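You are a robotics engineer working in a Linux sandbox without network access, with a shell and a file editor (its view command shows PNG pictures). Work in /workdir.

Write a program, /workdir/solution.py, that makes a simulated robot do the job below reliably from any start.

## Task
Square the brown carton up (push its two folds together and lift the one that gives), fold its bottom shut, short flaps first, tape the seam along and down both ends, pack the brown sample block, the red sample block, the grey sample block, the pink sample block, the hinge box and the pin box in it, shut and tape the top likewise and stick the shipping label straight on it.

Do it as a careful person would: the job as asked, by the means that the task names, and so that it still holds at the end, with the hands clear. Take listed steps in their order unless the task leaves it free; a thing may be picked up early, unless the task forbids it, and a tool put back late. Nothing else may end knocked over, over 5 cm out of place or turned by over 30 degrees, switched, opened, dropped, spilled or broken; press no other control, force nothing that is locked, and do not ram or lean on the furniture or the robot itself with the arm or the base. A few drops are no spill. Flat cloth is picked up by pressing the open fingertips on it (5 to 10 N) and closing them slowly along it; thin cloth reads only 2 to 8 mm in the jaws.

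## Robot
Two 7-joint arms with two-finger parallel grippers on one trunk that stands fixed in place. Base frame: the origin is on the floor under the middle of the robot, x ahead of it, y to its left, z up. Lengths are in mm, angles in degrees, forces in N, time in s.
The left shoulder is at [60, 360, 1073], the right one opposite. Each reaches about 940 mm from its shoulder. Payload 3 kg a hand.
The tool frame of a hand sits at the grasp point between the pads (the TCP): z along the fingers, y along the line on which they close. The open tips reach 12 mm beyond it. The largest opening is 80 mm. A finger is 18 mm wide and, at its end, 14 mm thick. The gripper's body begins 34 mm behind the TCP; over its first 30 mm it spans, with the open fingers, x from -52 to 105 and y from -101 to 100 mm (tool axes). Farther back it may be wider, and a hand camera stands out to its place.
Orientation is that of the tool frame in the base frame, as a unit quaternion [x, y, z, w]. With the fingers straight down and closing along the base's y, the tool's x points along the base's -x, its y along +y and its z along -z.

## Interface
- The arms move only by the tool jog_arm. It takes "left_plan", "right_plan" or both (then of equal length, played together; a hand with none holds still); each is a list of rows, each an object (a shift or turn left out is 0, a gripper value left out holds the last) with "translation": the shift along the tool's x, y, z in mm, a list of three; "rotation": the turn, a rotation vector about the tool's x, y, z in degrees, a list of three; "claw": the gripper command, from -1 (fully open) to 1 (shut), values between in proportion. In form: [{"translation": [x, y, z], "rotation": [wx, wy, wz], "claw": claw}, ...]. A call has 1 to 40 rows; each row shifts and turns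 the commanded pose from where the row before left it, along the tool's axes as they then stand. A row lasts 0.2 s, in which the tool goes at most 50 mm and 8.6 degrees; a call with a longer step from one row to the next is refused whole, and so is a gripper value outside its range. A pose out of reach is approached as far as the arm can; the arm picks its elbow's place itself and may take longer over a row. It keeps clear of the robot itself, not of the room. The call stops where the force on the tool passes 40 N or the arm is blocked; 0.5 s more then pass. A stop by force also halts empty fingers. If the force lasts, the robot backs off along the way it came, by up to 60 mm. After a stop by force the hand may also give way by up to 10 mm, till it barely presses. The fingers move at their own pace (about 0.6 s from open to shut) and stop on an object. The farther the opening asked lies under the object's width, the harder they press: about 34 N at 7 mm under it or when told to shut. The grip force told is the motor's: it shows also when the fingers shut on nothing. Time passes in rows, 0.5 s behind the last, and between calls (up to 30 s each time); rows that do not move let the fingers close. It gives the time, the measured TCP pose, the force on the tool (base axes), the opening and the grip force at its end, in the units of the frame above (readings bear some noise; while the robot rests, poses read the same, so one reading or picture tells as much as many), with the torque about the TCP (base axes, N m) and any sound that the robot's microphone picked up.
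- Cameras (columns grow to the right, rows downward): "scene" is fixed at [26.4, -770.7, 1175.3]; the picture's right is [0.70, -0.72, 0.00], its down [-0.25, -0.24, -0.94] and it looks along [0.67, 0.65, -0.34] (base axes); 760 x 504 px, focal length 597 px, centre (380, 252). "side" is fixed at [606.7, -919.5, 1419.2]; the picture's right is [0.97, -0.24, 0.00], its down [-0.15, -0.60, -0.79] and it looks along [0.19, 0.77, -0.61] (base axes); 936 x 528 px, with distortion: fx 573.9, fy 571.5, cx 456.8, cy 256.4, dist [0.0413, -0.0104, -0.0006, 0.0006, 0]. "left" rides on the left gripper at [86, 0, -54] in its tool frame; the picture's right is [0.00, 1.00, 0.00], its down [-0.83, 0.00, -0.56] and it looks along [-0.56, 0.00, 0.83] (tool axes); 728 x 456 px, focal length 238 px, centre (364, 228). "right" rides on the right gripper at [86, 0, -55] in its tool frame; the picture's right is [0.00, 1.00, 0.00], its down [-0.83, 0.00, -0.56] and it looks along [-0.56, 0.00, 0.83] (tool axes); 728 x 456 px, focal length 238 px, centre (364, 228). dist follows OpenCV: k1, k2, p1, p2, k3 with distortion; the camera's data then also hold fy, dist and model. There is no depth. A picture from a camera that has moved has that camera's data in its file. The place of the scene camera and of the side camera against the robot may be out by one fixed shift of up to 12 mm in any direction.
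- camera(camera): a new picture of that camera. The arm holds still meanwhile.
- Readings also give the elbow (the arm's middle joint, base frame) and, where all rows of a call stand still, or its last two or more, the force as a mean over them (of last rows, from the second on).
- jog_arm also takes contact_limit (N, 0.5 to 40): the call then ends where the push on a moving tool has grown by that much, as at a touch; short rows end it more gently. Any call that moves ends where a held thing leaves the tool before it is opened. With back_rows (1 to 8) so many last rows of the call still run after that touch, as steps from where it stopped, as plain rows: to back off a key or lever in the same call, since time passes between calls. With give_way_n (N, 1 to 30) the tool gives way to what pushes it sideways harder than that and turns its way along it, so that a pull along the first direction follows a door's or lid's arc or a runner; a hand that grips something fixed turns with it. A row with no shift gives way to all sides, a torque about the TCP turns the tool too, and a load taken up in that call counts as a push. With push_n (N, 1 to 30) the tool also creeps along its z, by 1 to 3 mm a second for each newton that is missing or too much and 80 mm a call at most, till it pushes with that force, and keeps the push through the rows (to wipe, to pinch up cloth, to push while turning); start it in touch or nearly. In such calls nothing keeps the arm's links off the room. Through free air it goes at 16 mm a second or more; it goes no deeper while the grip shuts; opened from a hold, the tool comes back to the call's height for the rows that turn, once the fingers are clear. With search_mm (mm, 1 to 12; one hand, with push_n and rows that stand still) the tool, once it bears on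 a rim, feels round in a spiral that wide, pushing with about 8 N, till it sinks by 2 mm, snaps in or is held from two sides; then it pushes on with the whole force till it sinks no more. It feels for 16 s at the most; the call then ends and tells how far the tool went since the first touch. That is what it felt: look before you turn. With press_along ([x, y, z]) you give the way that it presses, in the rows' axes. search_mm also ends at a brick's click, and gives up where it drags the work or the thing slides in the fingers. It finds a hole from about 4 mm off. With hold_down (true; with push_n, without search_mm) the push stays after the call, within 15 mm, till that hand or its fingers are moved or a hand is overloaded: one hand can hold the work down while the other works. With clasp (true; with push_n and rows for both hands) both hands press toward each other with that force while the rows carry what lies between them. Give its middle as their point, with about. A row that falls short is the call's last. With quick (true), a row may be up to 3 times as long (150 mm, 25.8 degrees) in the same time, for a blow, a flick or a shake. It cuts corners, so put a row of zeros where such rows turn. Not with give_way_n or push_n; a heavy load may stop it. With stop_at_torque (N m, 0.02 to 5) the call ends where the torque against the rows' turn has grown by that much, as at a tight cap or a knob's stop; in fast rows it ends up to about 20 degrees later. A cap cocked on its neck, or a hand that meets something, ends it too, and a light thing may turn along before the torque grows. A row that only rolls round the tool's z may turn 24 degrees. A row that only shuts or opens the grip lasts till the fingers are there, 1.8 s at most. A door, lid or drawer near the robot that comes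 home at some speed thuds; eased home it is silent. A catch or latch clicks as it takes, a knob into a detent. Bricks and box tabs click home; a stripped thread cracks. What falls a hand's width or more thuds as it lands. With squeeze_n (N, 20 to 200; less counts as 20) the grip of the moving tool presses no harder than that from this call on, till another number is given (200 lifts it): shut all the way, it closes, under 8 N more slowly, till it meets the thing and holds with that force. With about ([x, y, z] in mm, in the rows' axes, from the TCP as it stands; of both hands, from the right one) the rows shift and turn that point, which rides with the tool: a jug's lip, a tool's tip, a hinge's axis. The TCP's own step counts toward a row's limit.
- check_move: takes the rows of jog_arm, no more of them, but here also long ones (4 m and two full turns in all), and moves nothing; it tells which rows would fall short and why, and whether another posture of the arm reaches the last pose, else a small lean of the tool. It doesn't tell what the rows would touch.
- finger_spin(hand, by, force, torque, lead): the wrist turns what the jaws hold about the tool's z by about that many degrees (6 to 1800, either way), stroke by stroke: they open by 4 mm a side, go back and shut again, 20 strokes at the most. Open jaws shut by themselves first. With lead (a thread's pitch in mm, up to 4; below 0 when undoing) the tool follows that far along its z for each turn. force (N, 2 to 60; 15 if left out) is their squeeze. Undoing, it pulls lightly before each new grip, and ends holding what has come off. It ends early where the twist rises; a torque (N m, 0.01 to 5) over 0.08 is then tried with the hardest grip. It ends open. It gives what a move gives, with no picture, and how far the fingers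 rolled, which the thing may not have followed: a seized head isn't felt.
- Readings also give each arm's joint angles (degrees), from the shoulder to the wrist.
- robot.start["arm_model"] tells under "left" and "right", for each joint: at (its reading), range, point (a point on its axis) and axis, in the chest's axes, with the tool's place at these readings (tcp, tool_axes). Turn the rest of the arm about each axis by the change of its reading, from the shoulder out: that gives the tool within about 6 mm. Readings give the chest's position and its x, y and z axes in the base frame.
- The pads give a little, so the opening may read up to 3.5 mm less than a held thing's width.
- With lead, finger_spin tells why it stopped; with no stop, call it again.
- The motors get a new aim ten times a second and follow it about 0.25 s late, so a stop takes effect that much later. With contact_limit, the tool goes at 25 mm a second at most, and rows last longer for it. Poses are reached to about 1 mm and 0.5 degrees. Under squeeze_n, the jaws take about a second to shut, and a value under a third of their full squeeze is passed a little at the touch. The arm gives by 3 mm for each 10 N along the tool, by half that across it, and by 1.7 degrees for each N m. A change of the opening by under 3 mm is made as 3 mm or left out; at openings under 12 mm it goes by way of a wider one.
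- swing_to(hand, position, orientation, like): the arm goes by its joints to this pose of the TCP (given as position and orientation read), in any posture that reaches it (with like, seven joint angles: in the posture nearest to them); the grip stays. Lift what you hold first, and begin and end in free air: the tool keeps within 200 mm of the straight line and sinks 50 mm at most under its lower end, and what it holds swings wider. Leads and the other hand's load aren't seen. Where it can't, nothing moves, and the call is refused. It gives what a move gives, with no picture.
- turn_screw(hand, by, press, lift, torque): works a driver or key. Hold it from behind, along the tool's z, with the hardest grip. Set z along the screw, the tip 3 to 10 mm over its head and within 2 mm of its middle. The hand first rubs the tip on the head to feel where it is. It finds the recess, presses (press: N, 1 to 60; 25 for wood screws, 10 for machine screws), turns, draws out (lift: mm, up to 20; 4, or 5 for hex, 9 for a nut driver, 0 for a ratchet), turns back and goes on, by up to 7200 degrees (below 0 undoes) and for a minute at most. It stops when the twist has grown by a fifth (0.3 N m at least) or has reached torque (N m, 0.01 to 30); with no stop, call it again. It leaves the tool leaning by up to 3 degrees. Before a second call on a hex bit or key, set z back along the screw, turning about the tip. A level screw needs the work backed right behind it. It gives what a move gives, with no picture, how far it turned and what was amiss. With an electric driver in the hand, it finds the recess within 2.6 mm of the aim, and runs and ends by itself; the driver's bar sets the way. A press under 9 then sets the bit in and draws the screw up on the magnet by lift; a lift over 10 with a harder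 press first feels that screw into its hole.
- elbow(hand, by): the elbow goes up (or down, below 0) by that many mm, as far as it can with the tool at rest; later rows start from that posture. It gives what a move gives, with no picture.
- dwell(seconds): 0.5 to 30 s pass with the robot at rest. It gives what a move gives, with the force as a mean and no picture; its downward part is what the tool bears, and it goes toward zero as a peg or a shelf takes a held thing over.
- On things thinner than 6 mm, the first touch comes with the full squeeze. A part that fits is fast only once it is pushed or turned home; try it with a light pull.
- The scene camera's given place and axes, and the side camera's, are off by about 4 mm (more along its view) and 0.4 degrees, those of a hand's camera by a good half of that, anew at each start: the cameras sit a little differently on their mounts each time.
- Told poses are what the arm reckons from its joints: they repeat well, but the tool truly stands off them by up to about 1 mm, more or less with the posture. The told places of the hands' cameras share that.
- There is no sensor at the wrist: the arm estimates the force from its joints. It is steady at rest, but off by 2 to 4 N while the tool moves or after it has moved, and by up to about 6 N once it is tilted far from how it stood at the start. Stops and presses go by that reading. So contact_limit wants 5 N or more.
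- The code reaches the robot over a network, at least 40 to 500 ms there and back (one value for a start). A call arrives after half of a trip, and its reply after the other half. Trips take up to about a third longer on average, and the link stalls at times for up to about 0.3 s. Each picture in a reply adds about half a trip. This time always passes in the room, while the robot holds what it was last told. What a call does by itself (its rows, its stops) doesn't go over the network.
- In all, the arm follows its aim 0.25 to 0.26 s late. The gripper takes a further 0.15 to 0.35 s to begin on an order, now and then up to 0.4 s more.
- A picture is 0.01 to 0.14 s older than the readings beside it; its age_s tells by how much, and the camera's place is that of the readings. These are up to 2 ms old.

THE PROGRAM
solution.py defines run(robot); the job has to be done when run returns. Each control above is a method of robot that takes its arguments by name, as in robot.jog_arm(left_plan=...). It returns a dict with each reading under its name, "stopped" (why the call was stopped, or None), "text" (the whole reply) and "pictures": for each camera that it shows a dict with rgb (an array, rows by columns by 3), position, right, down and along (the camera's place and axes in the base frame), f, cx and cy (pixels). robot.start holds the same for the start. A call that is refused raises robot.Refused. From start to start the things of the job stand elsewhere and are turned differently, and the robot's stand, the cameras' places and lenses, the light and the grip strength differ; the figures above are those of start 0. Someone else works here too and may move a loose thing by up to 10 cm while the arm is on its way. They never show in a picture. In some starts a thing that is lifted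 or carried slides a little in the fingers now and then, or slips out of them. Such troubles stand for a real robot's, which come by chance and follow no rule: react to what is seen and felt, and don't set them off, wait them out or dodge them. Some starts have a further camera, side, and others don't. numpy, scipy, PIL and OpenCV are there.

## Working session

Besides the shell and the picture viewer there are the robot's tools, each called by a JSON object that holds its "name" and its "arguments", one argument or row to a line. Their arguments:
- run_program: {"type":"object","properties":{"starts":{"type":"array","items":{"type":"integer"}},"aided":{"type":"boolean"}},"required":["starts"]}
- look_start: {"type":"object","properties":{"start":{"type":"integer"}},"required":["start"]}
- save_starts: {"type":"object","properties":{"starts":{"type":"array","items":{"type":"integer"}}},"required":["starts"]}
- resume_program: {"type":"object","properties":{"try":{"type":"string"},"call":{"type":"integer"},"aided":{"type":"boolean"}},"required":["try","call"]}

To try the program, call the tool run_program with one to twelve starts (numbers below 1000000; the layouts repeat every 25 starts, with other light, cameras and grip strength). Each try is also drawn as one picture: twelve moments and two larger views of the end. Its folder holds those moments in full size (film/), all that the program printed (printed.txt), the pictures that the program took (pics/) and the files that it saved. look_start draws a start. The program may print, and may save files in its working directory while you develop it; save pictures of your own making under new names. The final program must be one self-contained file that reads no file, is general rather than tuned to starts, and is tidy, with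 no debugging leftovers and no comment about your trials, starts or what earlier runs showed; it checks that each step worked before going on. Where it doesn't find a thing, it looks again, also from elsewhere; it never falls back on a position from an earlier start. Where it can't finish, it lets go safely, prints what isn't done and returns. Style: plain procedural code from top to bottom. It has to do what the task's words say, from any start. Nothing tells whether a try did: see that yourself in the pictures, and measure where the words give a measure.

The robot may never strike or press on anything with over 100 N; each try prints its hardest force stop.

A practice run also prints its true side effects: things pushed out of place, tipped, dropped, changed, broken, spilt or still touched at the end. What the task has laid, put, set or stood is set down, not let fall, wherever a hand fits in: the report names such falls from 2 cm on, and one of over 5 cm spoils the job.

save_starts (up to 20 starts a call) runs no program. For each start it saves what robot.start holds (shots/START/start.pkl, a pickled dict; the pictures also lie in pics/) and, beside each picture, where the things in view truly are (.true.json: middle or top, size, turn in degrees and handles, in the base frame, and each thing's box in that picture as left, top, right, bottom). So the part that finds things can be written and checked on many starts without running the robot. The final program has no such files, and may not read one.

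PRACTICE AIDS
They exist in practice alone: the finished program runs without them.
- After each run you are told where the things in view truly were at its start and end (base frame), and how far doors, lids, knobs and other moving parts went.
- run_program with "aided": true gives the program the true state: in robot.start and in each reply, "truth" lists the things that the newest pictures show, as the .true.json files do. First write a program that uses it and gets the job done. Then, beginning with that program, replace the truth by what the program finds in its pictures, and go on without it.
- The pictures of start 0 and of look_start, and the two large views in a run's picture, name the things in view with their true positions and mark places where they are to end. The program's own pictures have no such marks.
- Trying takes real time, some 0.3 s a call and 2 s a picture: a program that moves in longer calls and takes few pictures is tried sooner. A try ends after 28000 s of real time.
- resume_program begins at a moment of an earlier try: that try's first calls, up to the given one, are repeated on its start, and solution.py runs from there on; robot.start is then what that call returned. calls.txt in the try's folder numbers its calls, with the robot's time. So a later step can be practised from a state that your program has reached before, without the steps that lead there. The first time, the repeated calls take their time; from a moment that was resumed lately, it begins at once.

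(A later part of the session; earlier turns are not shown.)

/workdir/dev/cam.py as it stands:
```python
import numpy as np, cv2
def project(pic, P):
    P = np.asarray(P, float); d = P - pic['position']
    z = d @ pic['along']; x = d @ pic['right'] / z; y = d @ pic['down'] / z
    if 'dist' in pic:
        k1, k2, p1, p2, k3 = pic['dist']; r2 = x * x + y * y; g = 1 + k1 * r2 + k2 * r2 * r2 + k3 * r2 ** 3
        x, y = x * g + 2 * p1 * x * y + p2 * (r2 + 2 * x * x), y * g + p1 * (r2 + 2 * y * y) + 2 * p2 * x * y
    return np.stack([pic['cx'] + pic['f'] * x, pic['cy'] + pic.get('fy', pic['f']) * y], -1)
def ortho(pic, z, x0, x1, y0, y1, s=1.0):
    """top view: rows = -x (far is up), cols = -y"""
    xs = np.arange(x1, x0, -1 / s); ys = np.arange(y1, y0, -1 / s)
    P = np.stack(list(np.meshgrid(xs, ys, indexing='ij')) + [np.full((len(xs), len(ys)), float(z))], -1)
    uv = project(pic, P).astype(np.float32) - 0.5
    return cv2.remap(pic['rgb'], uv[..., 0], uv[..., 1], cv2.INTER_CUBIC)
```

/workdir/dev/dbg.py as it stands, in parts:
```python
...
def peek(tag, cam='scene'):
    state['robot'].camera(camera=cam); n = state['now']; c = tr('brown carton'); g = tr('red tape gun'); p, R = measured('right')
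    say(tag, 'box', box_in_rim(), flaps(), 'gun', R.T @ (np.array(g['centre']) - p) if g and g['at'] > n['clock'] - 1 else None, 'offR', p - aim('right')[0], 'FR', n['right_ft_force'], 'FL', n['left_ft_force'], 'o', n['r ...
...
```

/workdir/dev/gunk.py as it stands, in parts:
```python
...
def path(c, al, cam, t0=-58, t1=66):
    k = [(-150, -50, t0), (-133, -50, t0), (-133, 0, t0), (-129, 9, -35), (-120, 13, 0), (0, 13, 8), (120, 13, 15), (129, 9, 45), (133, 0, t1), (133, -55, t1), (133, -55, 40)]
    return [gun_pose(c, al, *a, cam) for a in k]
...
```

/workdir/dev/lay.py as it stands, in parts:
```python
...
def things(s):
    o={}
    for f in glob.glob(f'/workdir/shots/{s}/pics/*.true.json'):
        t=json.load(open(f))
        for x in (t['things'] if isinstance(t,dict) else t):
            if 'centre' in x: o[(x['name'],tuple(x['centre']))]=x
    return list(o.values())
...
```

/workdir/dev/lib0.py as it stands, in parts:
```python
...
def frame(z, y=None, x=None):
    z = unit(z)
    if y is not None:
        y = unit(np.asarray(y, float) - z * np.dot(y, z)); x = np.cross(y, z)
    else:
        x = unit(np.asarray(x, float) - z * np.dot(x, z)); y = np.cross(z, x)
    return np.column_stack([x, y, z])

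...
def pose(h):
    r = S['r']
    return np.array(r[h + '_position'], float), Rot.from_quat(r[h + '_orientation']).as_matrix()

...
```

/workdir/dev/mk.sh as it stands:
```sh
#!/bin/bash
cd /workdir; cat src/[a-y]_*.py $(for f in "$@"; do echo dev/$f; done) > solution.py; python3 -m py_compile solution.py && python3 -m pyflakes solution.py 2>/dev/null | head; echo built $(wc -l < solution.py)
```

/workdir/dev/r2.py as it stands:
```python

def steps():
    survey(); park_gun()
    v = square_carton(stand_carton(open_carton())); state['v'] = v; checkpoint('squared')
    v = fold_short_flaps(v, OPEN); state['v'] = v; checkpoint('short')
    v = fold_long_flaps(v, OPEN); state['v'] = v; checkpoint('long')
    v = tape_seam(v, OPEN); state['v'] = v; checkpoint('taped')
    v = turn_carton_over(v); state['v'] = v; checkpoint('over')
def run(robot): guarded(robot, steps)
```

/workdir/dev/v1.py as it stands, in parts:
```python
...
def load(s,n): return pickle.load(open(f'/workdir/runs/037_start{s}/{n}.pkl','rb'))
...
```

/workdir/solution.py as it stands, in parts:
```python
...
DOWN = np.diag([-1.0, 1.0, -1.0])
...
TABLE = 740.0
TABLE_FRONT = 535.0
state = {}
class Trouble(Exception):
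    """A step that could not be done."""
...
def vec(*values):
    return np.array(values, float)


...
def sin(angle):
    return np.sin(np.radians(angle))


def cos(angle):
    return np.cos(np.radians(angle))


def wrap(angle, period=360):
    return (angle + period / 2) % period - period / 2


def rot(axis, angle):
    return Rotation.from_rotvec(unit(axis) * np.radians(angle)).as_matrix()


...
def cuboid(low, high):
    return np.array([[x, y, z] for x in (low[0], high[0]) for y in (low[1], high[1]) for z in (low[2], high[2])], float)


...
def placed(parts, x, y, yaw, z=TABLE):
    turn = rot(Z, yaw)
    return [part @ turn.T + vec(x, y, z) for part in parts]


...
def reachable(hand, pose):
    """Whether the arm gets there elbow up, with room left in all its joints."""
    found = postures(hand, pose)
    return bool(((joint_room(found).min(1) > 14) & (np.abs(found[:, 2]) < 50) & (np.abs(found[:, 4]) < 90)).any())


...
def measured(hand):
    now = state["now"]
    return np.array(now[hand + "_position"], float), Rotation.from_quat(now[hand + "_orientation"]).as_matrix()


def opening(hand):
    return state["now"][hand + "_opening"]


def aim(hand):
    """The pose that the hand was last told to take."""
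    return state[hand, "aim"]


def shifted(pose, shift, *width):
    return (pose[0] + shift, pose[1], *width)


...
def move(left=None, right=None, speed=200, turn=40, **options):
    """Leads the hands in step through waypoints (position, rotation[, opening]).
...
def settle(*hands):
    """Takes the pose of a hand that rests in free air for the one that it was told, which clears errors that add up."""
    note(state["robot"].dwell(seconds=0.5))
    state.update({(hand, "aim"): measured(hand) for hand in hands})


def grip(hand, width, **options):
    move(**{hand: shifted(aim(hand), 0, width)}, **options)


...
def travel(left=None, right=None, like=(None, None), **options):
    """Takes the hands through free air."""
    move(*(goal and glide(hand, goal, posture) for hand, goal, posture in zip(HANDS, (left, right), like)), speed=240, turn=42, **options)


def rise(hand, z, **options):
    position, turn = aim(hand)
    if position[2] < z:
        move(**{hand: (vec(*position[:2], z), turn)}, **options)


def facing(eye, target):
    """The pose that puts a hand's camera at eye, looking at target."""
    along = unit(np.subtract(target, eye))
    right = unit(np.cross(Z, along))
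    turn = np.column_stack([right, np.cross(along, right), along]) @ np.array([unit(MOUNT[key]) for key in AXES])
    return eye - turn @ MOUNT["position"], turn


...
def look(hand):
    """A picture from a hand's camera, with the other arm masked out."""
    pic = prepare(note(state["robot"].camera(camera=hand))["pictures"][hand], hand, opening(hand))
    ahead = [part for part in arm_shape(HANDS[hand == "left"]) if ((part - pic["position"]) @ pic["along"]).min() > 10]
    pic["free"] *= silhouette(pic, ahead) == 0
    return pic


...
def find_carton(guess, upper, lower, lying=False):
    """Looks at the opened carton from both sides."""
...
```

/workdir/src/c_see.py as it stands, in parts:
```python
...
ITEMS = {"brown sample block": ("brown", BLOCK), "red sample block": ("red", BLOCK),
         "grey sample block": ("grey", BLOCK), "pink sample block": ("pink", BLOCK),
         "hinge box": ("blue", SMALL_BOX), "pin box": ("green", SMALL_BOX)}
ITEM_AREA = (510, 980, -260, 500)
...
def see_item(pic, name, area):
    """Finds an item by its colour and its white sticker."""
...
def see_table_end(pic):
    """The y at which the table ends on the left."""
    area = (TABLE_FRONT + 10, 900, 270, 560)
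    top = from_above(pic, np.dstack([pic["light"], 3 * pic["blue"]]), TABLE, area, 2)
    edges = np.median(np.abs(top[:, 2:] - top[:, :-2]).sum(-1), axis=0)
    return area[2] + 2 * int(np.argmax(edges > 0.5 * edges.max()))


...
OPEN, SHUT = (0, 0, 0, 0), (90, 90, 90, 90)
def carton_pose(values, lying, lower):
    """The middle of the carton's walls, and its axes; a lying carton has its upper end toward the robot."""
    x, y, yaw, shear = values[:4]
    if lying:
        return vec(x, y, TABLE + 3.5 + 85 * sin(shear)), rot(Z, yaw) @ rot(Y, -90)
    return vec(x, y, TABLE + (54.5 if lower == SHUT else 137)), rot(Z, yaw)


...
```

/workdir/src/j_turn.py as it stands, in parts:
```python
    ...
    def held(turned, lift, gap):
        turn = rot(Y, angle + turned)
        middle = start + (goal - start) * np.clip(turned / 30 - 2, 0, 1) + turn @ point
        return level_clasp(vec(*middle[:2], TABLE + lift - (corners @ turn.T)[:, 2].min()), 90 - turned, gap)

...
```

View /workdir/runs/054_start5/film.png

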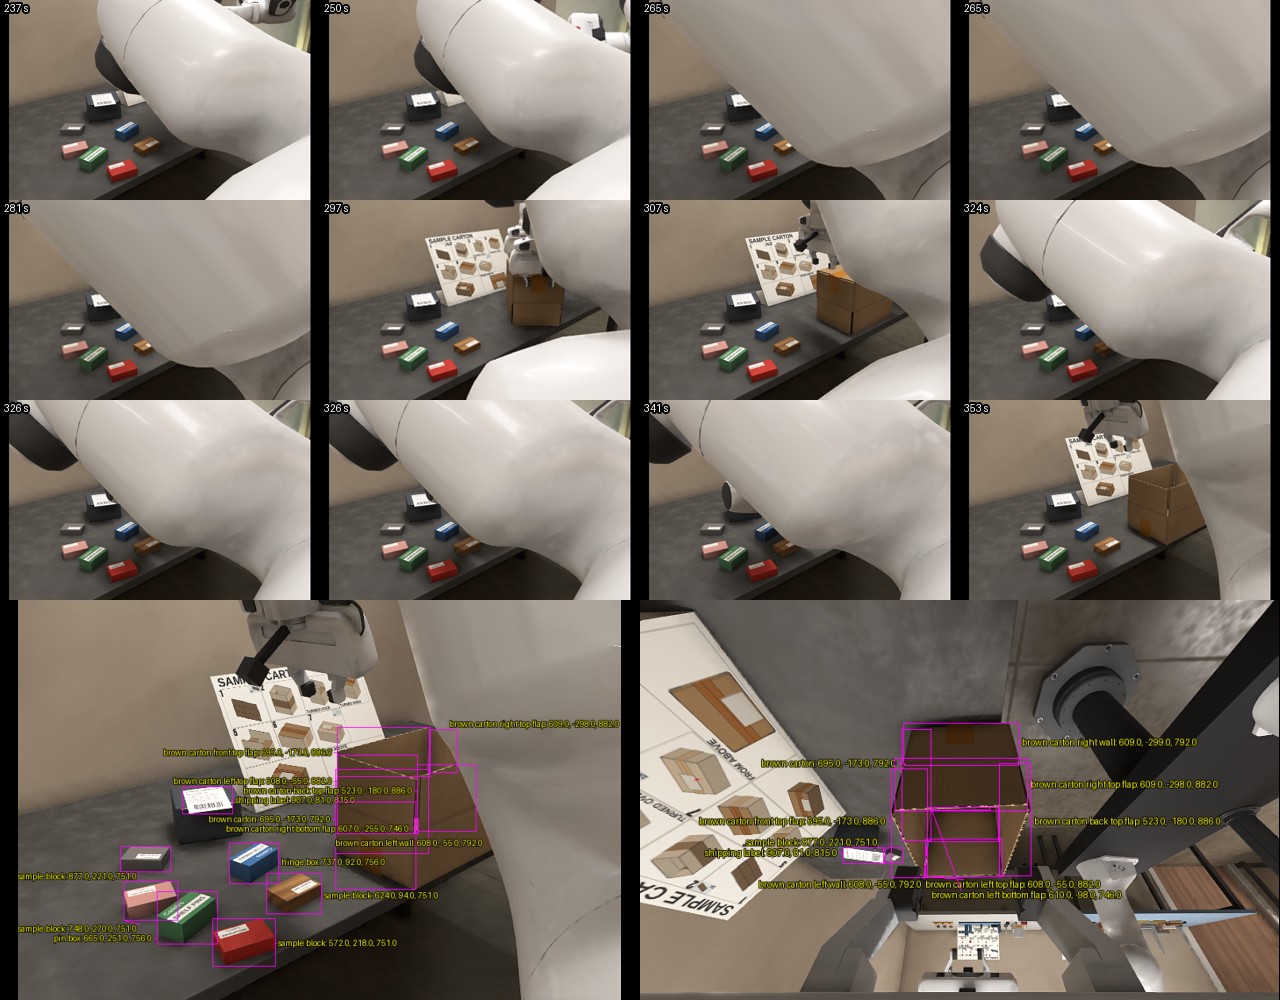

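```bash
cd /workdir && cat dev/lay.py | head -30; python3 - <<'E'
import json,glob
for n in range(25):
    T={}
    for f in sorted(glob.glob(f'shots/{n}/pics/*.true.json')):
        d=json.load(open(f)); d=d if isinstance(d,list) else d.get('things',d)
        for t in d:
            c=t.get('centre') or t.get('top')
            if any(k in t['name'] for k in ('block','hinge','pin box','shipping')) and 'goal' not in t['name']: T[(t['name'],round(c[0]),round(c[1]))]=t
            if t['name']=='brown carton': C=t
    print(n,'c',[round(a) for a in C['centre'][:2]],' '.join(f"{k[0].split()[0][:2] if 'block' not in k[0] else ''}({k[1]},{k[2]})" for k in sorted(T,key=lambda k:k[2])))
E
```

```text
import json,glob,pickle,sys,numpy as np,cv2
sys.path.insert(0,'/workdir/dev')
from cam import *
def things(s):
    o={}
    for f in glob.glob(f'/workdir/shots/{s}/pics/*.true.json'):
        t=json.load(open(f))
        for x in (t['things'] if isinstance(t,dict) else t):
            if 'centre' in x: o[(x['name'],tuple(x['centre']))]=x
    return list(o.values())
if __name__=='__main__':
    tiles=[]; k=0.24
    for s in range(25):
        im=np.full((125,305,3),255,np.uint8)
        def px(p): return (int((400-p[1])*k),int((1000-p[0])*k))
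        for y in (0,-360,360): cv2.line(im,px((1000,y)),px((480,y)),(200,200,200))
        cv2.line(im,px((535,400)),px((535,-900)),(200,200,200))
        for t in things(s):
            if 'size' not in t: continue
            c=np.array(t['centre'][:2]); a=np.radians(t['yaw']); u=np.array([np.cos(a),np.sin(a)]); v=np.array([-u[1],u[0]]); L,W=t['size'][:2]
            col=(0,0,0)
            if t['name']=='brown carton': c=c+85*u; L,W=410,272; col=(0,120,200)
            if 'gun' in t['name']: col=(0,0,255)
            if 'label' in t['name']: col=(255,0,0)
            cv2.polylines(im,[np.array([px(c+i*L/2*u+j*W/2*v) for i,j in((1,1),(1,-1),(-1,-1),(-1,1))])],True,col,1,cv2.LINE_AA)
        cv2.putText(im,str(s),(2,12),0,.45,(0,0,0)); cv2.rectangle(im,(0,0),(304,124),(0,0,0)); tiles.append(im)
    cv2.imwrite('/workdir/tmp/a.png',np.vstack([np.hstack(tiles[i:i+5]) for i in range(0,25,5)]))
0 c [735, -205] hi(765,-37) (581,-36) sh(865,25) (752,51) (659,73) pi(587,161) (782,197)
1 c [727, -328] (571,-135) sh(891,-122) (658,-111) (770,-91) pi(634,-6) hi(778,61) (627,151)
2 c [735, -205] (670,-5) sh(865,25) hi(773,30) (654,75) (592,147) pi(847,160) (708,196)
3 c [646, -241] (588,-49) (676,-16) sh(855,0) hi(763,37) (599,64) pi(858,188) (706,227)
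4 c [735, -205] (601,-5) (681,-5) hi(761,-5) sh(865,25) (601,100) (681,100) pi(730,184)
5 c [737, -156] sh(907,81) hi(737,92) (624,94) (572,218) (877,221) pi(665,251) (748,270)
6 c [709, -138] (685,45) (591,50) sh(869,68) hi(776,91) (595,133) (683,146) pi(764,193)
7 c [770, -285] (647,-75) hi(761,-55) sh(865,-25) (601,50) (681,50) pi(773,62) (680,137)
8 c [727, -297] (701,-95) hi(798,-74) sh(895,-65) (598,-53) pi(680,74) (842,110) (674,201)
9 c [669, -239] (603,-41) sh(879,-8) (741,5) (604,65) hi(788,137) (712,172) pi(796,236)
10 c [711, -150] (619,32) sh(844,101) hi(751,130) (588,148) pi(870,239) (611,264) (708,277)
11 c [698, -242] (594,-72) sh(880,-65) (757,-39) (621,48) pi(742,61) (876,83) hi(756,192)
12 c [730, -267] (575,-89) hi(765,-39) sh(861,-14) (667,-13) (606,88) pi(783,129) (625,175)
13 c [740, -123] (785,60) (670,77) sh(913,89) (619,150) pi(731,179) (591,262) hi(667,296)
14 c [735, -205] (632,-15) (717,-14) sh(865,25) pi(772,51) hi(889,128) (628,195) (740,197)
15 c [706, -183] (670,16) sh(891,45) hi(784,63) (595,101) (697,108) (585,231) pi(712,266)
16 c [735, -105] (681,95) hi(761,95) sh(865,125) (597,145) (814,250) (676,275) pi(591,282)
17 c [721, -156] (771,45) (654,56) sh(898,123) pi(765,149) (676,171) hi(781,240) (614,287)
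18 c [744, -165] (757,30) (599,34) (674,39) sh(885,75) (602,126) hi(759,138) pi(710,271)
19 c [735, -205] (671,-40) hi(752,-21) sh(865,25) pi(775,76) (601,100) (681,100) (676,193)
20 c [735, -155] (601,45) (772,46) sh(865,75) hi(583,132) (707,159) pi(816,215) (579,230)
21 c [735, -155] (681,45) hi(761,45) sh(865,75) (768,137) pi(878,185) (657,216) (782,247)
22 c [735, -205] (580,-14) pi(696,-14) hi(761,-5) sh(865,25) (579,80) (775,88) (672,195)
23 c [765, -216] (723,-18) sh(806,10) (649,92) (725,97) pi(851,168) hi(630,192) (736,212)
24 c [735, -155] (564,-53) pi(773,26) (666,52) sh(865,75) (681,150) hi(720,232) (597,240)
```

```bash
cd /workdir && sed -i 's/TABLE + (54.5 if lower == SHUT else 137)/TABLE + (52.5 if lower == SHUT else 137)/' src/c_see.py && cat > src/f_items.py <<'E'


# ---------------------------------------------------------------- handling the items

PACKING_PLACE = vec(608, -175, 0)
FLAT_BOUNDS, OPEN_BOUNDS = ((-136, -205, 0), (136, 205, 12)), ((-92, -127, 0), (92, 127, 192))
OFF_MIDDLE = 15.5
OVER_FLAPS = 990


def hand_points(width):
    """Points all over a hand with that opening, in its tool frame."""
    boxes = [((-32, -101, -104), (32, 101, -34)), ((-52, -22, -94), (-32, 22, -34)), ((67, -18, -73), (105, 18, -35)),
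             ((-46, -46, -260), (46, 46, -104))]
    for s in (1, -1):
        boxes += [((-9, s * width / 2, -12), (9, s * (width / 2 + 14), 12)), ((-10, s * (width / 2 + 3), -34), (10, s * (width / 2 + 26), -12))]
    grids = [np.meshgrid(*(np.linspace(a, b, int(abs(b - a) / 14) + 2) for a, b in zip(*box))) for box in boxes]
    return np.vstack([np.stack(grid, -1).reshape(-1, 3) for grid in grids])


def item_bounds(name):
    length, width, height = ITEMS[name][1]
    return (-length / 2, -width / 2, 0), (length / 2, width / 2, height)


def obstacles(name, carton):
    """What stands round an item, each as (place, lower corner, upper corner)."""
    others = [(place, *item_bounds(other)) for other, place in state["items"].items() if other != name]
    return others + [(state["label"], (-35, -62, 0), (87, 62, 77)), (state["label"], (-60, -41, 70), (0, 41, 77)), carton]


def clearance(points, boxes):
    gaps = []
    for place, low, high in boxes:
        local = (points - vec(*place[:2], TABLE)) @ rot(Z, place[2])
        gaps.append(np.linalg.norm(np.maximum(np.maximum(low - local, local - high), 0), axis=1).min())
    return min(gaps)


def item_grip(name, place, way):
    """The left hand's open grip on the item at place.

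    way is the hand's turn against the item and its pitch. Only unpitched grips across the width fit into the carton.
    """
    length, width, height = ITEMS[name][1]
    turn, pitch = rot(Z, place[2] + way[0]), way[1]
    position = vec(*place[:2], TABLE + 12.5 + 0.3 * height + 0.05 * abs(pitch)) - OFF_MIDDLE * fits_carton(way) * turn[:, 0]
    return position, turn @ rot(Y, pitch) @ DOWN, 80 if way[0] % 180 else width + 14


def fits_carton(way):
    return way[0] % 180 == 0 and way[1] == 0


def grip_room(name, place, way, carton):
    """How far the hand keeps off everything else in that grip and above it; 0 if the arm can't take it."""
    position, turn, width = item_grip(name, place, way)
    points = hand_points(width) @ turn.T + position
    room = clearance(np.vstack([points, points + 30 * Z]), obstacles(name, carton))
    if room < 2 or points[:, 2].min() < TABLE + 4:
        return 0
    return room * all(reachable("left", (position + lift * Z, turn)) for lift in (0, 110))


def best_way(name, place, carton):
    """The grip that suits best: one that fits into the carton, else an upright one, else a pitched one."""
    scores = {}
    for way in ((turn, pitch) for pitch in (0, 15, -12, 25, 35, 42) for turn in (0, 180, 90, 270)):
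        room = grip_room(name, place, way, carton)
        if room:
            scores[way] = min(room, 8) + 0.01 * min(room, 40) + 4 * fits_carton(way) - 0.04 * abs(way[1]) - 1.5 * bool(way[0] % 180)
        if scores and max(scores.values()) > 10 and way[0] == 180:
            break
    if not scores:
        raise Trouble(f"there is no room to take the {name}")
    return max(scores, key=scores.get)


def free_place(name, way, carton):
    """The nearest place out of the carton's way where the item can be put down, and later be taken for packing."""
    x, y, yaw = state["items"][name]
    spots = [(u, v) for u in range(585, 830, 15) for v in range(35, int(state["table end"]) - 55, 15)]
    outline = np.vstack([cuboid(*item_bounds(name)) * scale for scale in ((1, 1, 0), (0.4, 1, 0), (1, 0, 0))]) + 5 * Z
    for margin in (25, 12, 6):
        for spot in sorted(spots, key=lambda spot: np.hypot(spot[0] - x, spot[1] - y)):
            for place in (vec(*spot, yaw + turn) for turn in (0, 45, -45, 90, -90)):
                if (clearance(placed([outline], *place)[0], obstacles(name, carton)) > margin + 6
                        and grip_room(name, place, way, carton) > margin / 2
                        and max(grip_room(name, place, (turn, 0), (PACKING_PLACE, *OPEN_BOUNDS)) for turn in (0, 180)) > margin / 2):
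                    return place
    raise Trouble(f"there is no free place for the {name}")


def find_items(names):
    """Looks over the table again for these items."""
    missing = list(names)
    for x, y, pitch, yaw in ((670, 110, 8, 0), (690, 220, 15, 15), (670, 20, 8, -15), (600, 120, 0, 0)):
        rise("left", OVER_FLAPS)
        travel(left=(vec(x, y, 1030), rot(Z, yaw) @ rot(Y, pitch) @ DOWN, 80))
        pic = look("left")
        for name in list(missing):
            place, quality = see_item(pic, name, ITEM_AREA)
            if quality > 0.6:
                state["items"][name] = place
                missing.remove(name)
        if not missing:
            return
    raise Trouble(f"the {missing[0]} was not found")


def take_item(name, carton, height):
    """Picks the item up and lifts it to height. Gives the way in which it is held."""
    for _ in range(6):
        place = state["items"][name]
        way = best_way(name, place, carton)
        hold = item_grip(name, place, way)
        travel(left=shifted(hold, (height - hold[0][2]) * Z, 80))
        move(left=shifted(hold, 90 * Z))
        seen, quality = see_item(look("left"), name, (place[0] - 70, place[0] + 70, place[1] - 70, place[1] + 70))
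        seen[2] = place[2] + wrap(seen[2] - place[2], 180)
        if quality > 0.5 and np.abs(seen - place).max() < 12:
            state["items"][name] = seen
            state["left", "aim"] = measured("left")
            hold = item_grip(name, seen, way)
            move(left=[shifted(hold, 60 * Z, hold[2]), shifted(hold, 28 * Z)], speed=120)
            if not move(left=hold, contact_limit=7):
                grip("left", 0, squeeze_n=20)
                move(left=shifted(hold, 15 * Z), speed=40)
                if abs(opening("left") + 1 - ITEMS[name][1][0 if way[0] % 180 else 1]) < 4:
                    rise("left", height)
                    return way
                move(left=[shifted(hold, 2 * Z), shifted(hold, 2 * Z, hold[2])], speed=40)
        find_items(state["items"])
    raise Trouble(f"the {name} could not be picked up")


def lower_item(hold, height):
    """Sets the held item down by feel, at about the pose hold, lets go and rises to height."""
    move(left=shifted(hold, 14 * Z), speed=120)
    move(left=shifted(hold, -5 * Z), contact_limit=6, speed=20)
    grip("left", hold[2])
    move(left=shifted(aim("left"), 30 * Z), speed=80)
    rise("left", height)


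def move_item_aside(name, way, carton, height):
    place = free_place(name, way, carton)
    hold = item_grip(name, place, way)
    travel(left=shifted(hold, (height - hold[0][2]) * Z))
    lower_item(hold, height)
    state["items"][name] = place


def clear_carton_area():
    """Moves the items that lie where the carton is to be worked on."""
    carton = (state["carton"], *FLAT_BOUNDS)
    for name in sorted(ITEMS, key=lambda name: -state["items"][name][1]):
        if placed([cuboid(*item_bounds(name))], *state["items"][name])[0][:, 1].min() < -22:
            move_item_aside(name, take_item(name, carton, 880), carton, 880)
E
cat > src/k_pack.py <<'E'


# ---------------------------------------------------------------- packing

def pack_items(values):
    """Stacks the items in two piles in the carton's middle, which leaves the short flaps room to swing down."""
    travel(right=facing(vec(600, values[1] - 420, 1120), vec(*values[:2], 850)))
    carton = (values, *OPEN_BOUNDS)
    piles = [TABLE + 4, TABLE + 4]
    for k, name in enumerate(ITEMS):
        way = take_item(name, carton, OVER_FLAPS)
        while not fits_carton(way):
            move_item_aside(name, way, carton, OVER_FLAPS)
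            way = take_item(name, carton, OVER_FLAPS)
        yaw = values[2] + 180 * (k % 2)
        spot = values[:2] + 42 * vec(cos(yaw), sin(yaw))
        hold = item_grip(name, (*spot, yaw), (0, 0))
        hold = shifted(hold, (piles[k % 2] - TABLE) * Z, hold[2])
        travel(left=shifted(hold, (OVER_FLAPS - hold[0][2]) * Z))
        settle("left")
        lower_item(hold, OVER_FLAPS)
        piles[k % 2] += ITEMS[name][1][2]
        del state["items"][name]
        peek(name)
    return find_carton(values, OPEN, SHUT)
E
sed -i '/^PACKING_PLACE/d' src/j_turn.py
bash dev/mk.sh dbg.py r2.py; cat > dev/t11.py <<'E'
import sys,time; sys.path.insert(0,'/workdir'); sys.path.insert(0,'/workdir/dev')
import numpy as np, solution as S
from solution import *
from lay import things
for n in range(25):
    T=things(n); blocks=[t for t in T if 'block' in t['name'] and 'goal' not in t['name']]; g=lambda k:[t for t in T if t['name']==k][0]
    P=lambda t,d=0: vec(*t['centre'][:2],t['yaw']+d)
    state['items']=dict(zip(ITEMS,[P(t) for t in blocks[:4]]+[P(g('hinge box')),P(g('pin box'))]))
    state['label']=P(g('shipping label')); state['label'][2]=wrap(state['label'][2]+90,180); state['table end']=max(305,max(p[1] for p in state['items'].values())+50)
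    c=g('brown carton'); a=c['yaw']; flat=(vec(c['centre'][0]+85*cos(a),c['centre'][1]+85*sin(a),a+90),*FLAT_BOUNDS)
    out=[]; t0=time.process_time()
    try:
        for name in sorted(ITEMS,key=lambda k:-state['items'][k][1]):
            p=state['items'][name]
            if placed([cuboid(*item_bounds(name))],*p)[0][:,1].min()<-22:
                w=best_way(name,p,flat); r=grip_room(name,p,w,flat); state['items'][name]=q=free_place(name,w,flat); out.append(f"{name[:2]}{w}r{r:.0f}>{q[0]:.0f},{q[1]:.0f}")
        out.append('|'); box=(PACKING_PLACE,*OPEN_BOUNDS)
        for name in ITEMS:
            for _ in range(3):
                p=state['items'][name]; w=best_way(name,p,box); r=grip_room(name,p,w,box)
                if fits_carton(w): out.append(f"{r:.0f}"); break
                state['items'][name]=q=free_place(name,w,box); out.append(f"{name[:2]}{w}r{r:.0f}>{q[0]:.0f},{q[1]:.0f}")
            del state['items'][name]
    except Trouble as e: out.append('!!'+str(e)+str(p))
    print(n,f"{time.process_time()-t0:.1f}s",' '.join(out).replace(', ',','))
E
python3 dev/t11.py
```

```text
built 1252
0 0.7s br(0,0)r43>675,185 hi(90,35)r3>585,35 | 28 44 14 19 12 147
1 0.8s pi(180,0)r35>630,35 re(270,25)r12>810,155 gr(0,0)r9>705,200 br(180,0)r41>585,245 | 14 15 20 43 27 46
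2 0.6s re(180,0)r21>630,245 | 14 19 32 21 hi(270,25)r5>750,110 13 !!there is no room to take the pin box[847. 160.  83.]
3 0.3s gr(0,0)r13>690,125 br(180,0)r31>585,155 | 25 10 18 76 !!there is no room to take the hinge box[763.  37. -74.]
4 1.8s br(0,0)r9>600,200 gr(90,0)r10>825,230 hi(270,35)r13>690,245 | 13 9 21 22 4 39
5 0.3s | 21 21 gr(90,-12)r13>630,155 21 19 12 167
6 0.5s | br(90,0)r9>585,230 25 33 13 12 hi(270,42)r6>705,110 13 55
7 0.5s hi(270,35)r11>795,155 gr(0,0)r31>585,170 | 9 9 53 !!there is no room to take the pink sample block[681.  50. -88.]
8 0.7s br(0,0)r31>585,35 hi(90,25)r6>780,185 gr(0,0)r28>585,140 | 18 15 24 pi(90,15)r14>780,65 14 79 81
9 0.4s gr(180,0)r3>720,50 br(0,0)r32>600,170 | 25 18 13 6 25 151
10 0.4s | 28 26 28 105 hi(270,35)r11>735,185 15 !!there is no room to take the pin box[870. 239. 147.]
11 0.0s !!there is no room to take the grey sample block[757. -39. -97.]
12 1.1s gr(0,0)r23>720,215 hi(270,35)r14>705,50 br(0,0)r41>825,245 | 43 15 21 62 14 44
13 0.5s | 14 re(90,0)r22>585,230 16 gr(270,0)r8>825,245 19 22 73 57
14 0.2s gr(180,0)r22>675,95 br(0,0)r37>585,35 | 14 27 21 55 !!there is no room to take the hinge box[889. 128.  14.]
15 0.3s | 26 21 gr(90,0)r10>615,65 17 30 hi(90,35)r7>735,65 13 143
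16 0.4s | 32 27 gr(90,0)r21>660,95 21 24 hi(270,35)r17>720,110 23 132
17 0.4s | 21 31 gr(270,0)r12>690,65 17 30 hi(270,0)r24>780,260 15 pi(90,0)r16>750,155 14
18 0.0s | 8 !!there is no room to take the red sample block[ 757.   30. -109.]
19 0.6s hi(0,0)r17>795,170 gr(180,0)r27>585,245 | 22 9 58 13 20 pi(0,35)r14>750,80 14
20 0.3s | 22 18 gr(180,42)r2>675,35 22 13 68 5
21 0.4s | br(90,35)r8>585,125 28 45 !!there is no room to take the grey sample block[681.  45. -93.]
22 0.0s !!there is no room to take the hinge box[761.  -5. -88.]
23 0.6s pi(90,42)r9>585,35 | 2 14 19 9 71 pi(270,-12)r21>825,185 19
24 0.2s br(90,0)r27>585,95 | 16 41 21 22 59 !!there is no room to take the pin box[ 773.   26. -157.]
```

```bash
cd /workdir && python3 - <<'E'
s=open('dev/t11.py').read()
s=s.replace("except Trouble as e: out.append('!!'+str(e)+str(p))","""except Trouble as e:
        out.append('!!'+name+str(p)); B=box if '|' in out else flat; O=obstacles(name,B); nm=[k[:2]+k[-1] for k in state['items'] if k!=name]+['feed','lab','cart']
        for w in ((0,0),(180,0),(90,0),(270,0)):
            g_=item_grip(name,p,w); P_=hand_points(g_[2])@g_[1].T+g_[0]
            out.append(f"\\n      {w} reach {reachable('left',g_)} "+' '.join(a for a,o in zip(nm,O) if clearance(P_,[o])<2))""")
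s=s.replace("print(n,","if '!!' in ''.join(out): print(n,")
open('dev/t11b.py','w').write(s)
E
python3 dev/t11b.py; python3 dev/lay.py
```

```text
2 0.7s re(180,0)r21>630,245 | 14 19 32 21 hi(270,25)r5>750,110 13 !!pin box[847. 160.  83.] 
      (0,0) reach False feed lab 
      (180,0) reach False  
      (90,0) reach False feed 
      (270,0) reach False feed
3 0.3s gr(0,0)r13>690,125 br(180,0)r31>585,155 | 25 10 18 76 !!hinge box[763.  37. -74.] 
      (0,0) reach True feed 
      (180,0) reach False feed 
      (90,0) reach True feed lab 
      (270,0) reach True feed lab
7 0.5s hi(270,35)r11>795,155 gr(0,0)r31>585,170 | 9 9 53 !!pink sample block[681.  50. -88.] 
      (0,0) reach True pix 
      (180,0) reach True pix cart 
      (90,0) reach True cart 
      (270,0) reach True cart
10 0.4s | 28 26 28 105 hi(270,35)r11>735,185 15 !!pin box[870. 239. 147.] 
      (0,0) reach False feed 
      (180,0) reach False feed 
      (90,0) reach False  
      (270,0) reach False feed lab
11 0.1s !!grey sample block[757. -39. -97.] 
      (0,0) reach True feed lab 
      (180,0) reach False feed lab 
      (90,0) reach False pix 
      (270,0) reach False pix feed
14 0.2s gr(180,0)r22>675,95 br(0,0)r37>585,35 | 14 27 21 55 !!hinge box[889. 128.  14.] 
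      (0,0) reach False feed 
      (180,0) reach False feed 
      (90,0) reach False feed 
      (270,0) reach False feed
18 0.1s | 8 !!red sample block[ 757.   30. -109.] 
      (0,0) reach True feed lab 
      (180,0) reach True lab cart 
      (90,0) reach True cart 
      (270,0) reach True cart
21 0.4s | br(90,35)r8>585,125 28 45 !!grey sample block[681.  45. -93.] 
      (0,0) reach True hix 
      (180,0) reach True hix cart 
      (90,0) reach True cart 
      (270,0) reach True cart
22 0.1s !!hinge box[761.  -5. -88.] 
      (0,0) reach True pix feed 
      (180,0) reach False pix feed 
      (90,0) reach True lab 
      (270,0) reach True feed lab
24 0.2s br(90,0)r27>585,95 | 16 41 21 22 59 !!pin box[ 773.   26. -157.] 
      (0,0) reach True feed lab 
      (180,0) reach True lab 
      (90,0) reach True feed 
      (270,0) reach False feed
```

View /workdir/tmp/a.png

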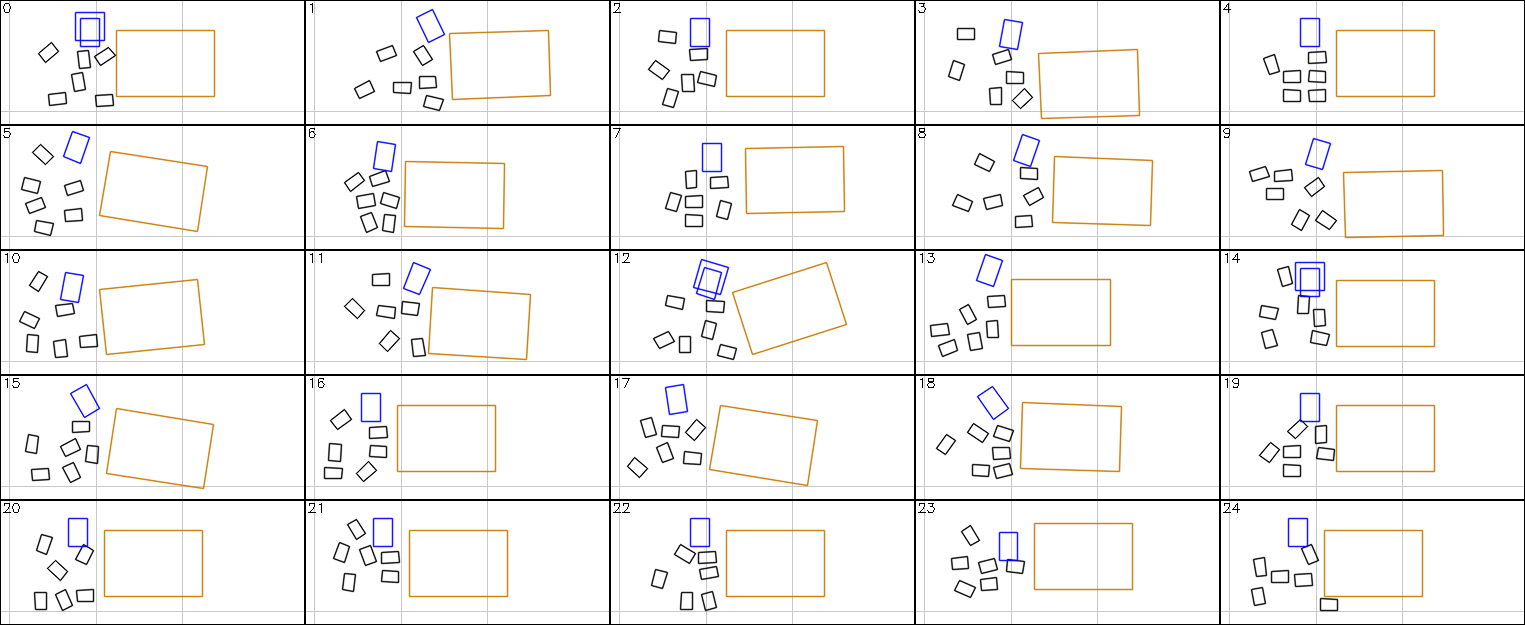

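```bash
cd /workdir && cat > src/f_items.py <<'E'


# ---------------------------------------------------------------- handling the items

PACKING_PLACE = vec(608, -175, 0)
FLAT_BOUNDS, OPEN_BOUNDS = ((-136, -205, 0), (136, 205, 12)), ((-92, -127, 0), (92, 127, 192))
OFF_MIDDLE = 15.5
OVER_FLAPS = 990


def lattice(low, high):
    grid = np.meshgrid(*(np.linspace(a, b, int(abs(b - a) / 14) + 2) for a, b in zip(low, high)))
    return np.stack(grid, -1).reshape(-1, 3)


def hand_points(position, turn, width):
    """Points all over a hand in that pose."""
    boxes = [((-32, -101, -104), (32, 101, -34)), ((-52, -22, -94), (-32, 22, -34)), ((67, -18, -73), (105, 18, -35)),
             ((-46, -46, -260), (46, 46, -104))]
    for s in (1, -1):
        boxes += [((-9, s * width / 2, -12), (9, s * (width / 2 + 14), 12)), ((-10, s * (width / 2 + 3), -34), (10, s * (width / 2 + 26), -12))]
    return np.vstack([lattice(*box) for box in boxes]) @ turn.T + position


def item_bounds(name):
    length, width, height = ITEMS[name][1]
    return (-length / 2, -width / 2, 0), (length / 2, width / 2, height)


def item_points(name, place):
    return placed([lattice(*item_bounds(name))], *place)[0]


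def obstacles(name, carton):
    """What stands round an item, each as (place, lower corner, upper corner)."""
    others = [(place, *item_bounds(other)) for other, place in state["items"].items() if other != name]
    return others + [(state["label"], (-35, -62, 0), (87, 62, 77)), (state["label"], (-60, -41, 70), (0, 41, 77)), carton]


def clearance(points, boxes):
    gaps = []
    for place, low, high in boxes:
        local = (points - vec(*place[:2], TABLE)) @ rot(Z, place[2])
        gaps.append(np.linalg.norm(np.maximum(np.maximum(low - local, local - high), 0), axis=1).min())
    return min(gaps)


def hand_room(pose, boxes):
    """How far the left hand keeps off the boxes in that pose and above it; 0 if the arm can't take it."""
    points = hand_points(*pose)
    room = clearance(np.vstack([points, points + 40 * Z]), boxes)
    fits = room > 3.5 and points[:, 2].min() > TABLE + 4 and all(reachable("left", shifted(pose, lift * Z)) for lift in (0, 110))
    return room if fits else 0


def item_grip(name, place, turn):
    """The left hand's open grip on the item at place, turned against it by turn.

    Only the grips across its width, with turn 0 or 180, fit into the carton.
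    """
    length, width, height = ITEMS[name][1]
    axes, lengthwise = rot(Z, place[2] + turn), bool(turn % 180)
    position = vec(*place[:2], TABLE + 12.5 + 0.3 * height) - (0 if lengthwise else OFF_MIDDLE) * axes[:, 0]
    return position, axes @ DOWN, 80 if lengthwise else width + 14


def best_grip(name, place, boxes, turns=(0, 180, 90, 270)):
    """The turn of the grip that suits best, or None if none has room."""
    rooms = {turn: hand_room(item_grip(name, place, turn), boxes) for turn in turns}
    turn = max(turns, key=lambda turn: rooms[turn] * (0.01 if turn % 180 else 1))
    return turn if rooms[turn] else None


def on_table(points):
    return points[:, 0].min() > TABLE_FRONT + 10 and points[:, 1].max() < state["table end"] - 10


def free_place(name, turn, boxes, away):
    """The nearest place out of the carton's way where the item can be put down, and later be taken for packing."""
    x, y, yaw = state["items"][name]
    spots = [vec(u, v) for u in range(580, 830, 15) for v in range(30, 420, 15) if away is None or np.hypot(u - away[0], v - away[1]) > 140]
    spots.sort(key=lambda spot: np.hypot(spot[0] - x, spot[1] - y))
    later = boxes[:-1] + [(PACKING_PLACE, *OPEN_BOUNDS)]
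    for margin in (32, 24, 12):
        for place in (vec(*spot, heading) for spot in spots for heading in (90, 0)):
            points = item_points(name, place)
            if on_table(points) and clearance(points, boxes) > margin:
                for place[2] in (place[2], place[2] + 180):
                    if (hand_room(item_grip(name, place, turn), boxes) > margin / 4
                            and max(hand_room(item_grip(name, place, turn), later) for turn in (0, 180)) > margin / 4):
                        return place
    return None


def best_drag(name, boxes):
    """A pose of the fingertips on the item and a shift that brings it where it can be gripped, or None."""
    place = state["items"][name]
    points = item_points(name, place)
    touches = [(vec(*place[:2], TABLE + ITEMS[name][1][2] + 12 * cos(pitch) + 9 * abs(sin(pitch))), rot(Z, yaw) @ rot(Y, pitch) @ DOWN, 16)
               for pitch in (0, -14, 20, 36) for yaw in range(0, 360, 20)]
    touches = sorted(((min(hand_room(touch, boxes), 15) - 0.02 * k, k, touch) for k, touch in enumerate(touches)), reverse=True)
    least = min(5, clearance(points, boxes) - 1)
    for length in range(20, 170, 15):
        for shift in (length * vec(cos(heading), sin(heading), 0) for heading in range(0, 360, 15)):
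            steps = np.linspace(0 * shift, shift, length // 15 + 2)
            if not on_table(points + shift) or clearance(np.vstack([points + step for step in steps]), boxes) <= max(least, 0):
                continue
            if max(hand_room(item_grip(name, place + shift, turn), boxes) for turn in (0, 180, 90, 270)) > 8:
                for room, _, touch in touches[:8]:
                    if room > 0 and all(hand_room(shifted(touch, step, touch[2]), boxes) for step in steps[1:]):
                        return touch, shift
    return None


def find_items(names):
    """Looks over the table again for these items."""
    missing = list(names)
    for x, y, pitch, yaw in ((670, 110, 8, 0), (690, 220, 15, 15), (670, 20, 8, -15), (600, 120, 0, 0)):
        rise("left", OVER_FLAPS)
        travel(left=(vec(x, y, 1030), rot(Z, yaw) @ rot(Y, pitch) @ DOWN, 80))
        pic = look("left")
        for name in list(missing):
            place, quality = see_item(pic, name, ITEM_AREA)
            if quality > 0.6:
                state["items"][name] = place
                missing.remove(name)
        if not missing:
            return
    raise Trouble(f"the {missing[0]} was not found")


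def approach_item(name, pose, height):
    """Comes down over the item and looks. Tells whether it still lies there, and else finds all items anew."""
    place = state["items"][name]
    travel(left=shifted(pose, (height - pose[0][2]) * Z, 80))
    move(left=shifted(pose, 90 * Z))
    settle("left")
    seen, quality = see_item(look("left"), name, (place[0] - 70, place[0] + 70, place[1] - 70, place[1] + 70))
    seen[2] = place[2] + wrap(seen[2] - place[2], 180)
    if quality > 0.5 and np.abs(seen - place).max() < 10:
        state["items"][name] = seen
        return True
    find_items(state["items"])
    return False


def take_item(name, turn, height):
    """Picks the item up and lifts it to height. Tells whether that worked."""
    if not approach_item(name, item_grip(name, state["items"][name], turn), height):
        return False
    hold = item_grip(name, state["items"][name], turn)
    move(left=[shifted(hold, 60 * Z, hold[2]), shifted(hold, 28 * Z)], speed=120)
    if not move(left=hold, contact_limit=7):
        grip("left", 0, squeeze_n=20)
        move(left=shifted(hold, 15 * Z), speed=40)
        if abs(opening("left") + 1 - ITEMS[name][1][0 if turn % 180 else 1]) < 4:
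            rise("left", height)
            return True
        move(left=[shifted(hold, 2 * Z), shifted(hold, 2 * Z, hold[2])], speed=40)
    find_items(state["items"])
    return False


def set_item_down(hold, height):
    """Sets the held item down by feel, at about the pose hold, lets go and rises to height."""
    travel(left=shifted(hold, (height - hold[0][2]) * Z))
    settle("left")
    move(left=shifted(hold, 14 * Z), speed=120)
    move(left=shifted(hold, -5 * Z), contact_limit=6, speed=20)
    grip("left", hold[2])
    move(left=shifted(aim("left"), 30 * Z), speed=80)
    rise("left", height)


def carry_item(name, turn, place, height):
    if take_item(name, turn, height):
        set_item_down(item_grip(name, place, turn), height)
        state["items"][name] = place


def drag_item(name, touch, shift, height):
    if approach_item(name, touch, height):
        touch = (vec(*state["items"][name][:2], touch[0][2]), *touch[1:])
        move(left=[shifted(touch, 50 * Z, touch[2]), shifted(touch, 10 * Z)], speed=100)
        move(left=shifted(touch, -6 * Z), contact_limit=6, speed=20)
        move(left=[shifted(aim("left"), -1.5 * Z), shifted(aim("left"), shift - 1.5 * Z)], speed=50)
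        rise("left", height)
        state["items"][name] = state["items"][name] + shift


def make_room(name, carton, height):
    """Takes one step toward a good place for the item: carries it there, drags it free, or moves a neighbour off."""
    here = state["items"][name]
    for other in sorted(state["items"], key=lambda other: np.linalg.norm((state["items"][other] - here)[:2])):
        boxes = obstacles(other, carton)
        turn = best_grip(other, state["items"][other], boxes)
        place = None if turn is None else free_place(other, turn, boxes, None if other == name else here)
        if place is not None:
            return carry_item(other, turn, place, height)
        drag = turn is None and best_drag(other, boxes)
        if drag:
            return drag_item(other, *drag, height)
    raise Trouble(f"there is no room to get at the {name}")


def clear_carton_area():
    """Moves the items that lie where the carton is to be worked on."""
    for _ in range(16):
        in_the_way = [name for name, place in state["items"].items() if item_points(name, place)[:, 1].min() < -22]
        if not in_the_way:
            return
        make_room(min(in_the_way, key=lambda name: state["items"][name][0]), (state["carton"], *FLAT_BOUNDS), 880)
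    raise Trouble("the table could not be cleared for the carton")
E
cat > src/k_pack.py <<'E'


# ---------------------------------------------------------------- packing

def take_for_packing(name, carton):
    for _ in range(10):
        turn = best_grip(name, state["items"][name], obstacles(name, carton), (0, 180))
        if turn is None:
            make_room(name, carton, OVER_FLAPS)
        elif take_item(name, turn, OVER_FLAPS):
            return
    raise Trouble(f"the {name} could not be picked up")


def pack_items(values):
    """Stacks the items in two piles in the carton's middle, which leaves the short flaps room to swing down."""
    travel(right=facing(vec(600, values[1] - 420, 1120), vec(*values[:2], 850)))
    piles = [4.0, 4.0]
    for k, name in enumerate(ITEMS):
        take_for_packing(name, (values, *OPEN_BOUNDS))
        yaw = values[2] + 180 * (k % 2)
        hold = item_grip(name, (*values[:2] + 42 * vec(cos(yaw), sin(yaw)), yaw), 0)
        set_item_down(shifted(hold, piles[k % 2] * Z, hold[2]), OVER_FLAPS)
        piles[k % 2] += ITEMS[name][1][2]
        del state["items"][name]
        peek(name)
    return find_carton(values, OPEN, SHUT)
E
bash dev/mk.sh dbg.py r2.py; cat > dev/t11.py <<'E'
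import sys,time; sys.path.insert(0,'/workdir'); sys.path.insert(0,'/workdir/dev')
import numpy as np, solution as S
from solution import *
from lay import things
from multiprocessing import Pool
def one(a):
    n,seed=a; rng=np.random.default_rng(seed*100+n)
    T=things(n); blocks=[t for t in T if 'block' in t['name'] and 'goal' not in t['name']]; g=lambda k:[t for t in T if t['name']==k][0]
    if seed: rng.shuffle(blocks)
    P=lambda t,d=0: vec(*t['centre'][:2],t['yaw']+d)+rng.normal(0,1,3)*bool(seed)
    state['items']=dict(zip(ITEMS,[P(t) for t in blocks[:4]]+[P(g('hinge box')),P(g('pin box'))]))
    state['label']=P(g('shipping label')); state['label'][2]=wrap(state['label'][2]+90,180); state['table end']=max(305,max(p[1] for p in state['items'].values())+50)
    c=g('brown carton'); a=c['yaw']; state['carton']=vec(c['centre'][0]+85*cos(a),c['centre'][1]+85*sin(a),a+90)
    out=[]; t0=time.process_time()
    def carry(name,turn,place,h): out.append(f"{name[:4]}{turn}>{place[0]:.0f},{place[1]:.0f}"); state['items'][name]=place
    def drag(name,touch,shift,h): out.append(f"{name[:4]}D{shift[0]:.0f},{shift[1]:.0f}p{np.degrees(np.arccos(-touch[1][2,2])):.0f}"); state['items'][name]=state['items'][name]+shift
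    def take(name,turn,h): out.append(f"{hand_room(item_grip(name,state['items'][name],turn),obstacles(name,box)):.0f}"); return True
    S.carry_item,S.drag_item,S.take_item=carry,drag,take; box=(PACKING_PLACE,*OPEN_BOUNDS)
    try:
        clear_carton_area(); out.append('|')
        for name in ITEMS: take_for_packing(name,box); del state['items'][name]
    except Trouble as e: out.append('!!'+str(e)+str({k[:4]:v.round().tolist() for k,v in state['items'].items()}))
    return f"{n}.{seed} {time.process_time()-t0:.0f}s "+' '.join(out)
if __name__=='__main__':
    seeds=eval(sys.argv[1]) if len(sys.argv)>1 else [0]
    R=Pool(4).map(one,[(n,s) for s in seeds for n in range(25)],1)
    for r in R:
        if len(seeds)==1 or '!!' in r: print(r)
    print('moves',np.mean([r.count('>')+r.count('D') for r in R]),'max time',max(int(r.split()[1][:-1]) for r in R))
E
nproc; OMP_NUM_THREADS=1 python3 dev/t11.py
```

```text
built 1308
2
0.0 1s brow0>685,180 hingD-48,13p14 hing270>700,270 | 17 22 14 19 78 147
1.0 1s brow180>730,165 pin 180>640,30 grey0>820,180 red D-25,43p20 red 180>655,255 | 13 28 48 47 24 42
2.0 1s red 180>610,240 | 14 49 32 21 hingD-30,17p14 hing90>700,90 9 pin D-10,17p14 51
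3.0 1s brow180>595,150 grey0>700,135 | 11 10 16 76 hingD-9,34p36 8 pin D-10,17p14 101
4.0 1s brow0>595,195 grey90>685,270 hingD-17,10p14 hing90>820,240 | 10 9 21 22 25 39
5.0 1s | 21 21 greyD-30,17p14 grey90>640,135 21 19 12 167
6.0 1s | brow90>595,225 14 33 13 12 hingD-34,9p20 hing90>700,105 11 55
7.0 1s grey0>580,165 hingD-17,10p14 hing90>790,150 | 9 9 71 pinkD14,14p0 pink90>670,75 9 10 10
8.0 2s brow0>595,30 grey0>580,135 hingD-46,46p20 hing270>760,165 | 9 14 22 pinkD-17,30p14 pink270>790,60 12 42 81
9.0 0s brow0>610,165 greyD14,14p0 grey180>760,30 | 21 18 12 6 25 151
10.0 1s | 28 26 28 105 hingD-30,17p20 hing90>700,180 13 pin D-19,5p14 pin 90>820,285 16
11.0 1s brow270>595,150 greyD-14,-14p14 grey90>655,240 | 21 11 47 pinkD-46,46p36 17 51 33
12.0 1s brow0>715,225 grey0>820,225 hingD-34,9p20 hing90>700,45 | 16 15 16 62 10 44
13.0 0s | 14 red 90>580,255 14 grey270>820,240 24 22 73 57
14.0 1s brow0>610,30 grey180>685,90 | 6 27 20 74 hingD-56,32p36 hing270>805,180 8 pin D-14,14p20 11
15.0 1s | 26 21 grey90>595,75 22 30 hingD-17,30p20 hing270>745,120 11 143
16.0 1s | 32 27 grey90>670,90 12 24 hingD-17,10p14 hing90>685,105 19 149
17.0 0s | 21 31 grey270>760,30 15 30 hing270>775,255 13 pin 90>715,150 18
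18.0 0s | 8 red D10,-17p0 8 22 28 hing270>745,150 8 157
19.0 1s grey0>775,195 hing0>580,240 | 22 9 46 13 138 pin D-5,19p20 10
20.0 0s | 22 18 greyD-25,25p20 15 13 81 5
21.0 1s | browD-10,17p20 brow270>610,135 18 45 greyD10,17p0 grey90>670,75 10 44 hingD-17,10p20 hing90>685,75 19 pin D-35,35p36 pin 270>805,225 8
22.0 1s brow0>580,240 pin 90>670,30 hingD-20,0p14 hing90>790,195 | 22 27 35 pinkD-57,57p20 16 25 34
23.0 1s pinkD-48,13p36 pink270>820,255 | browD-10,17p0 9 14 13 33 76 pin D-14,14p14 pin 270>820,195 86
24.0 0s brow90>580,45 | 10 41 21 22 59 pin D-17,10p14 8
moves 3.72 max time 2
```

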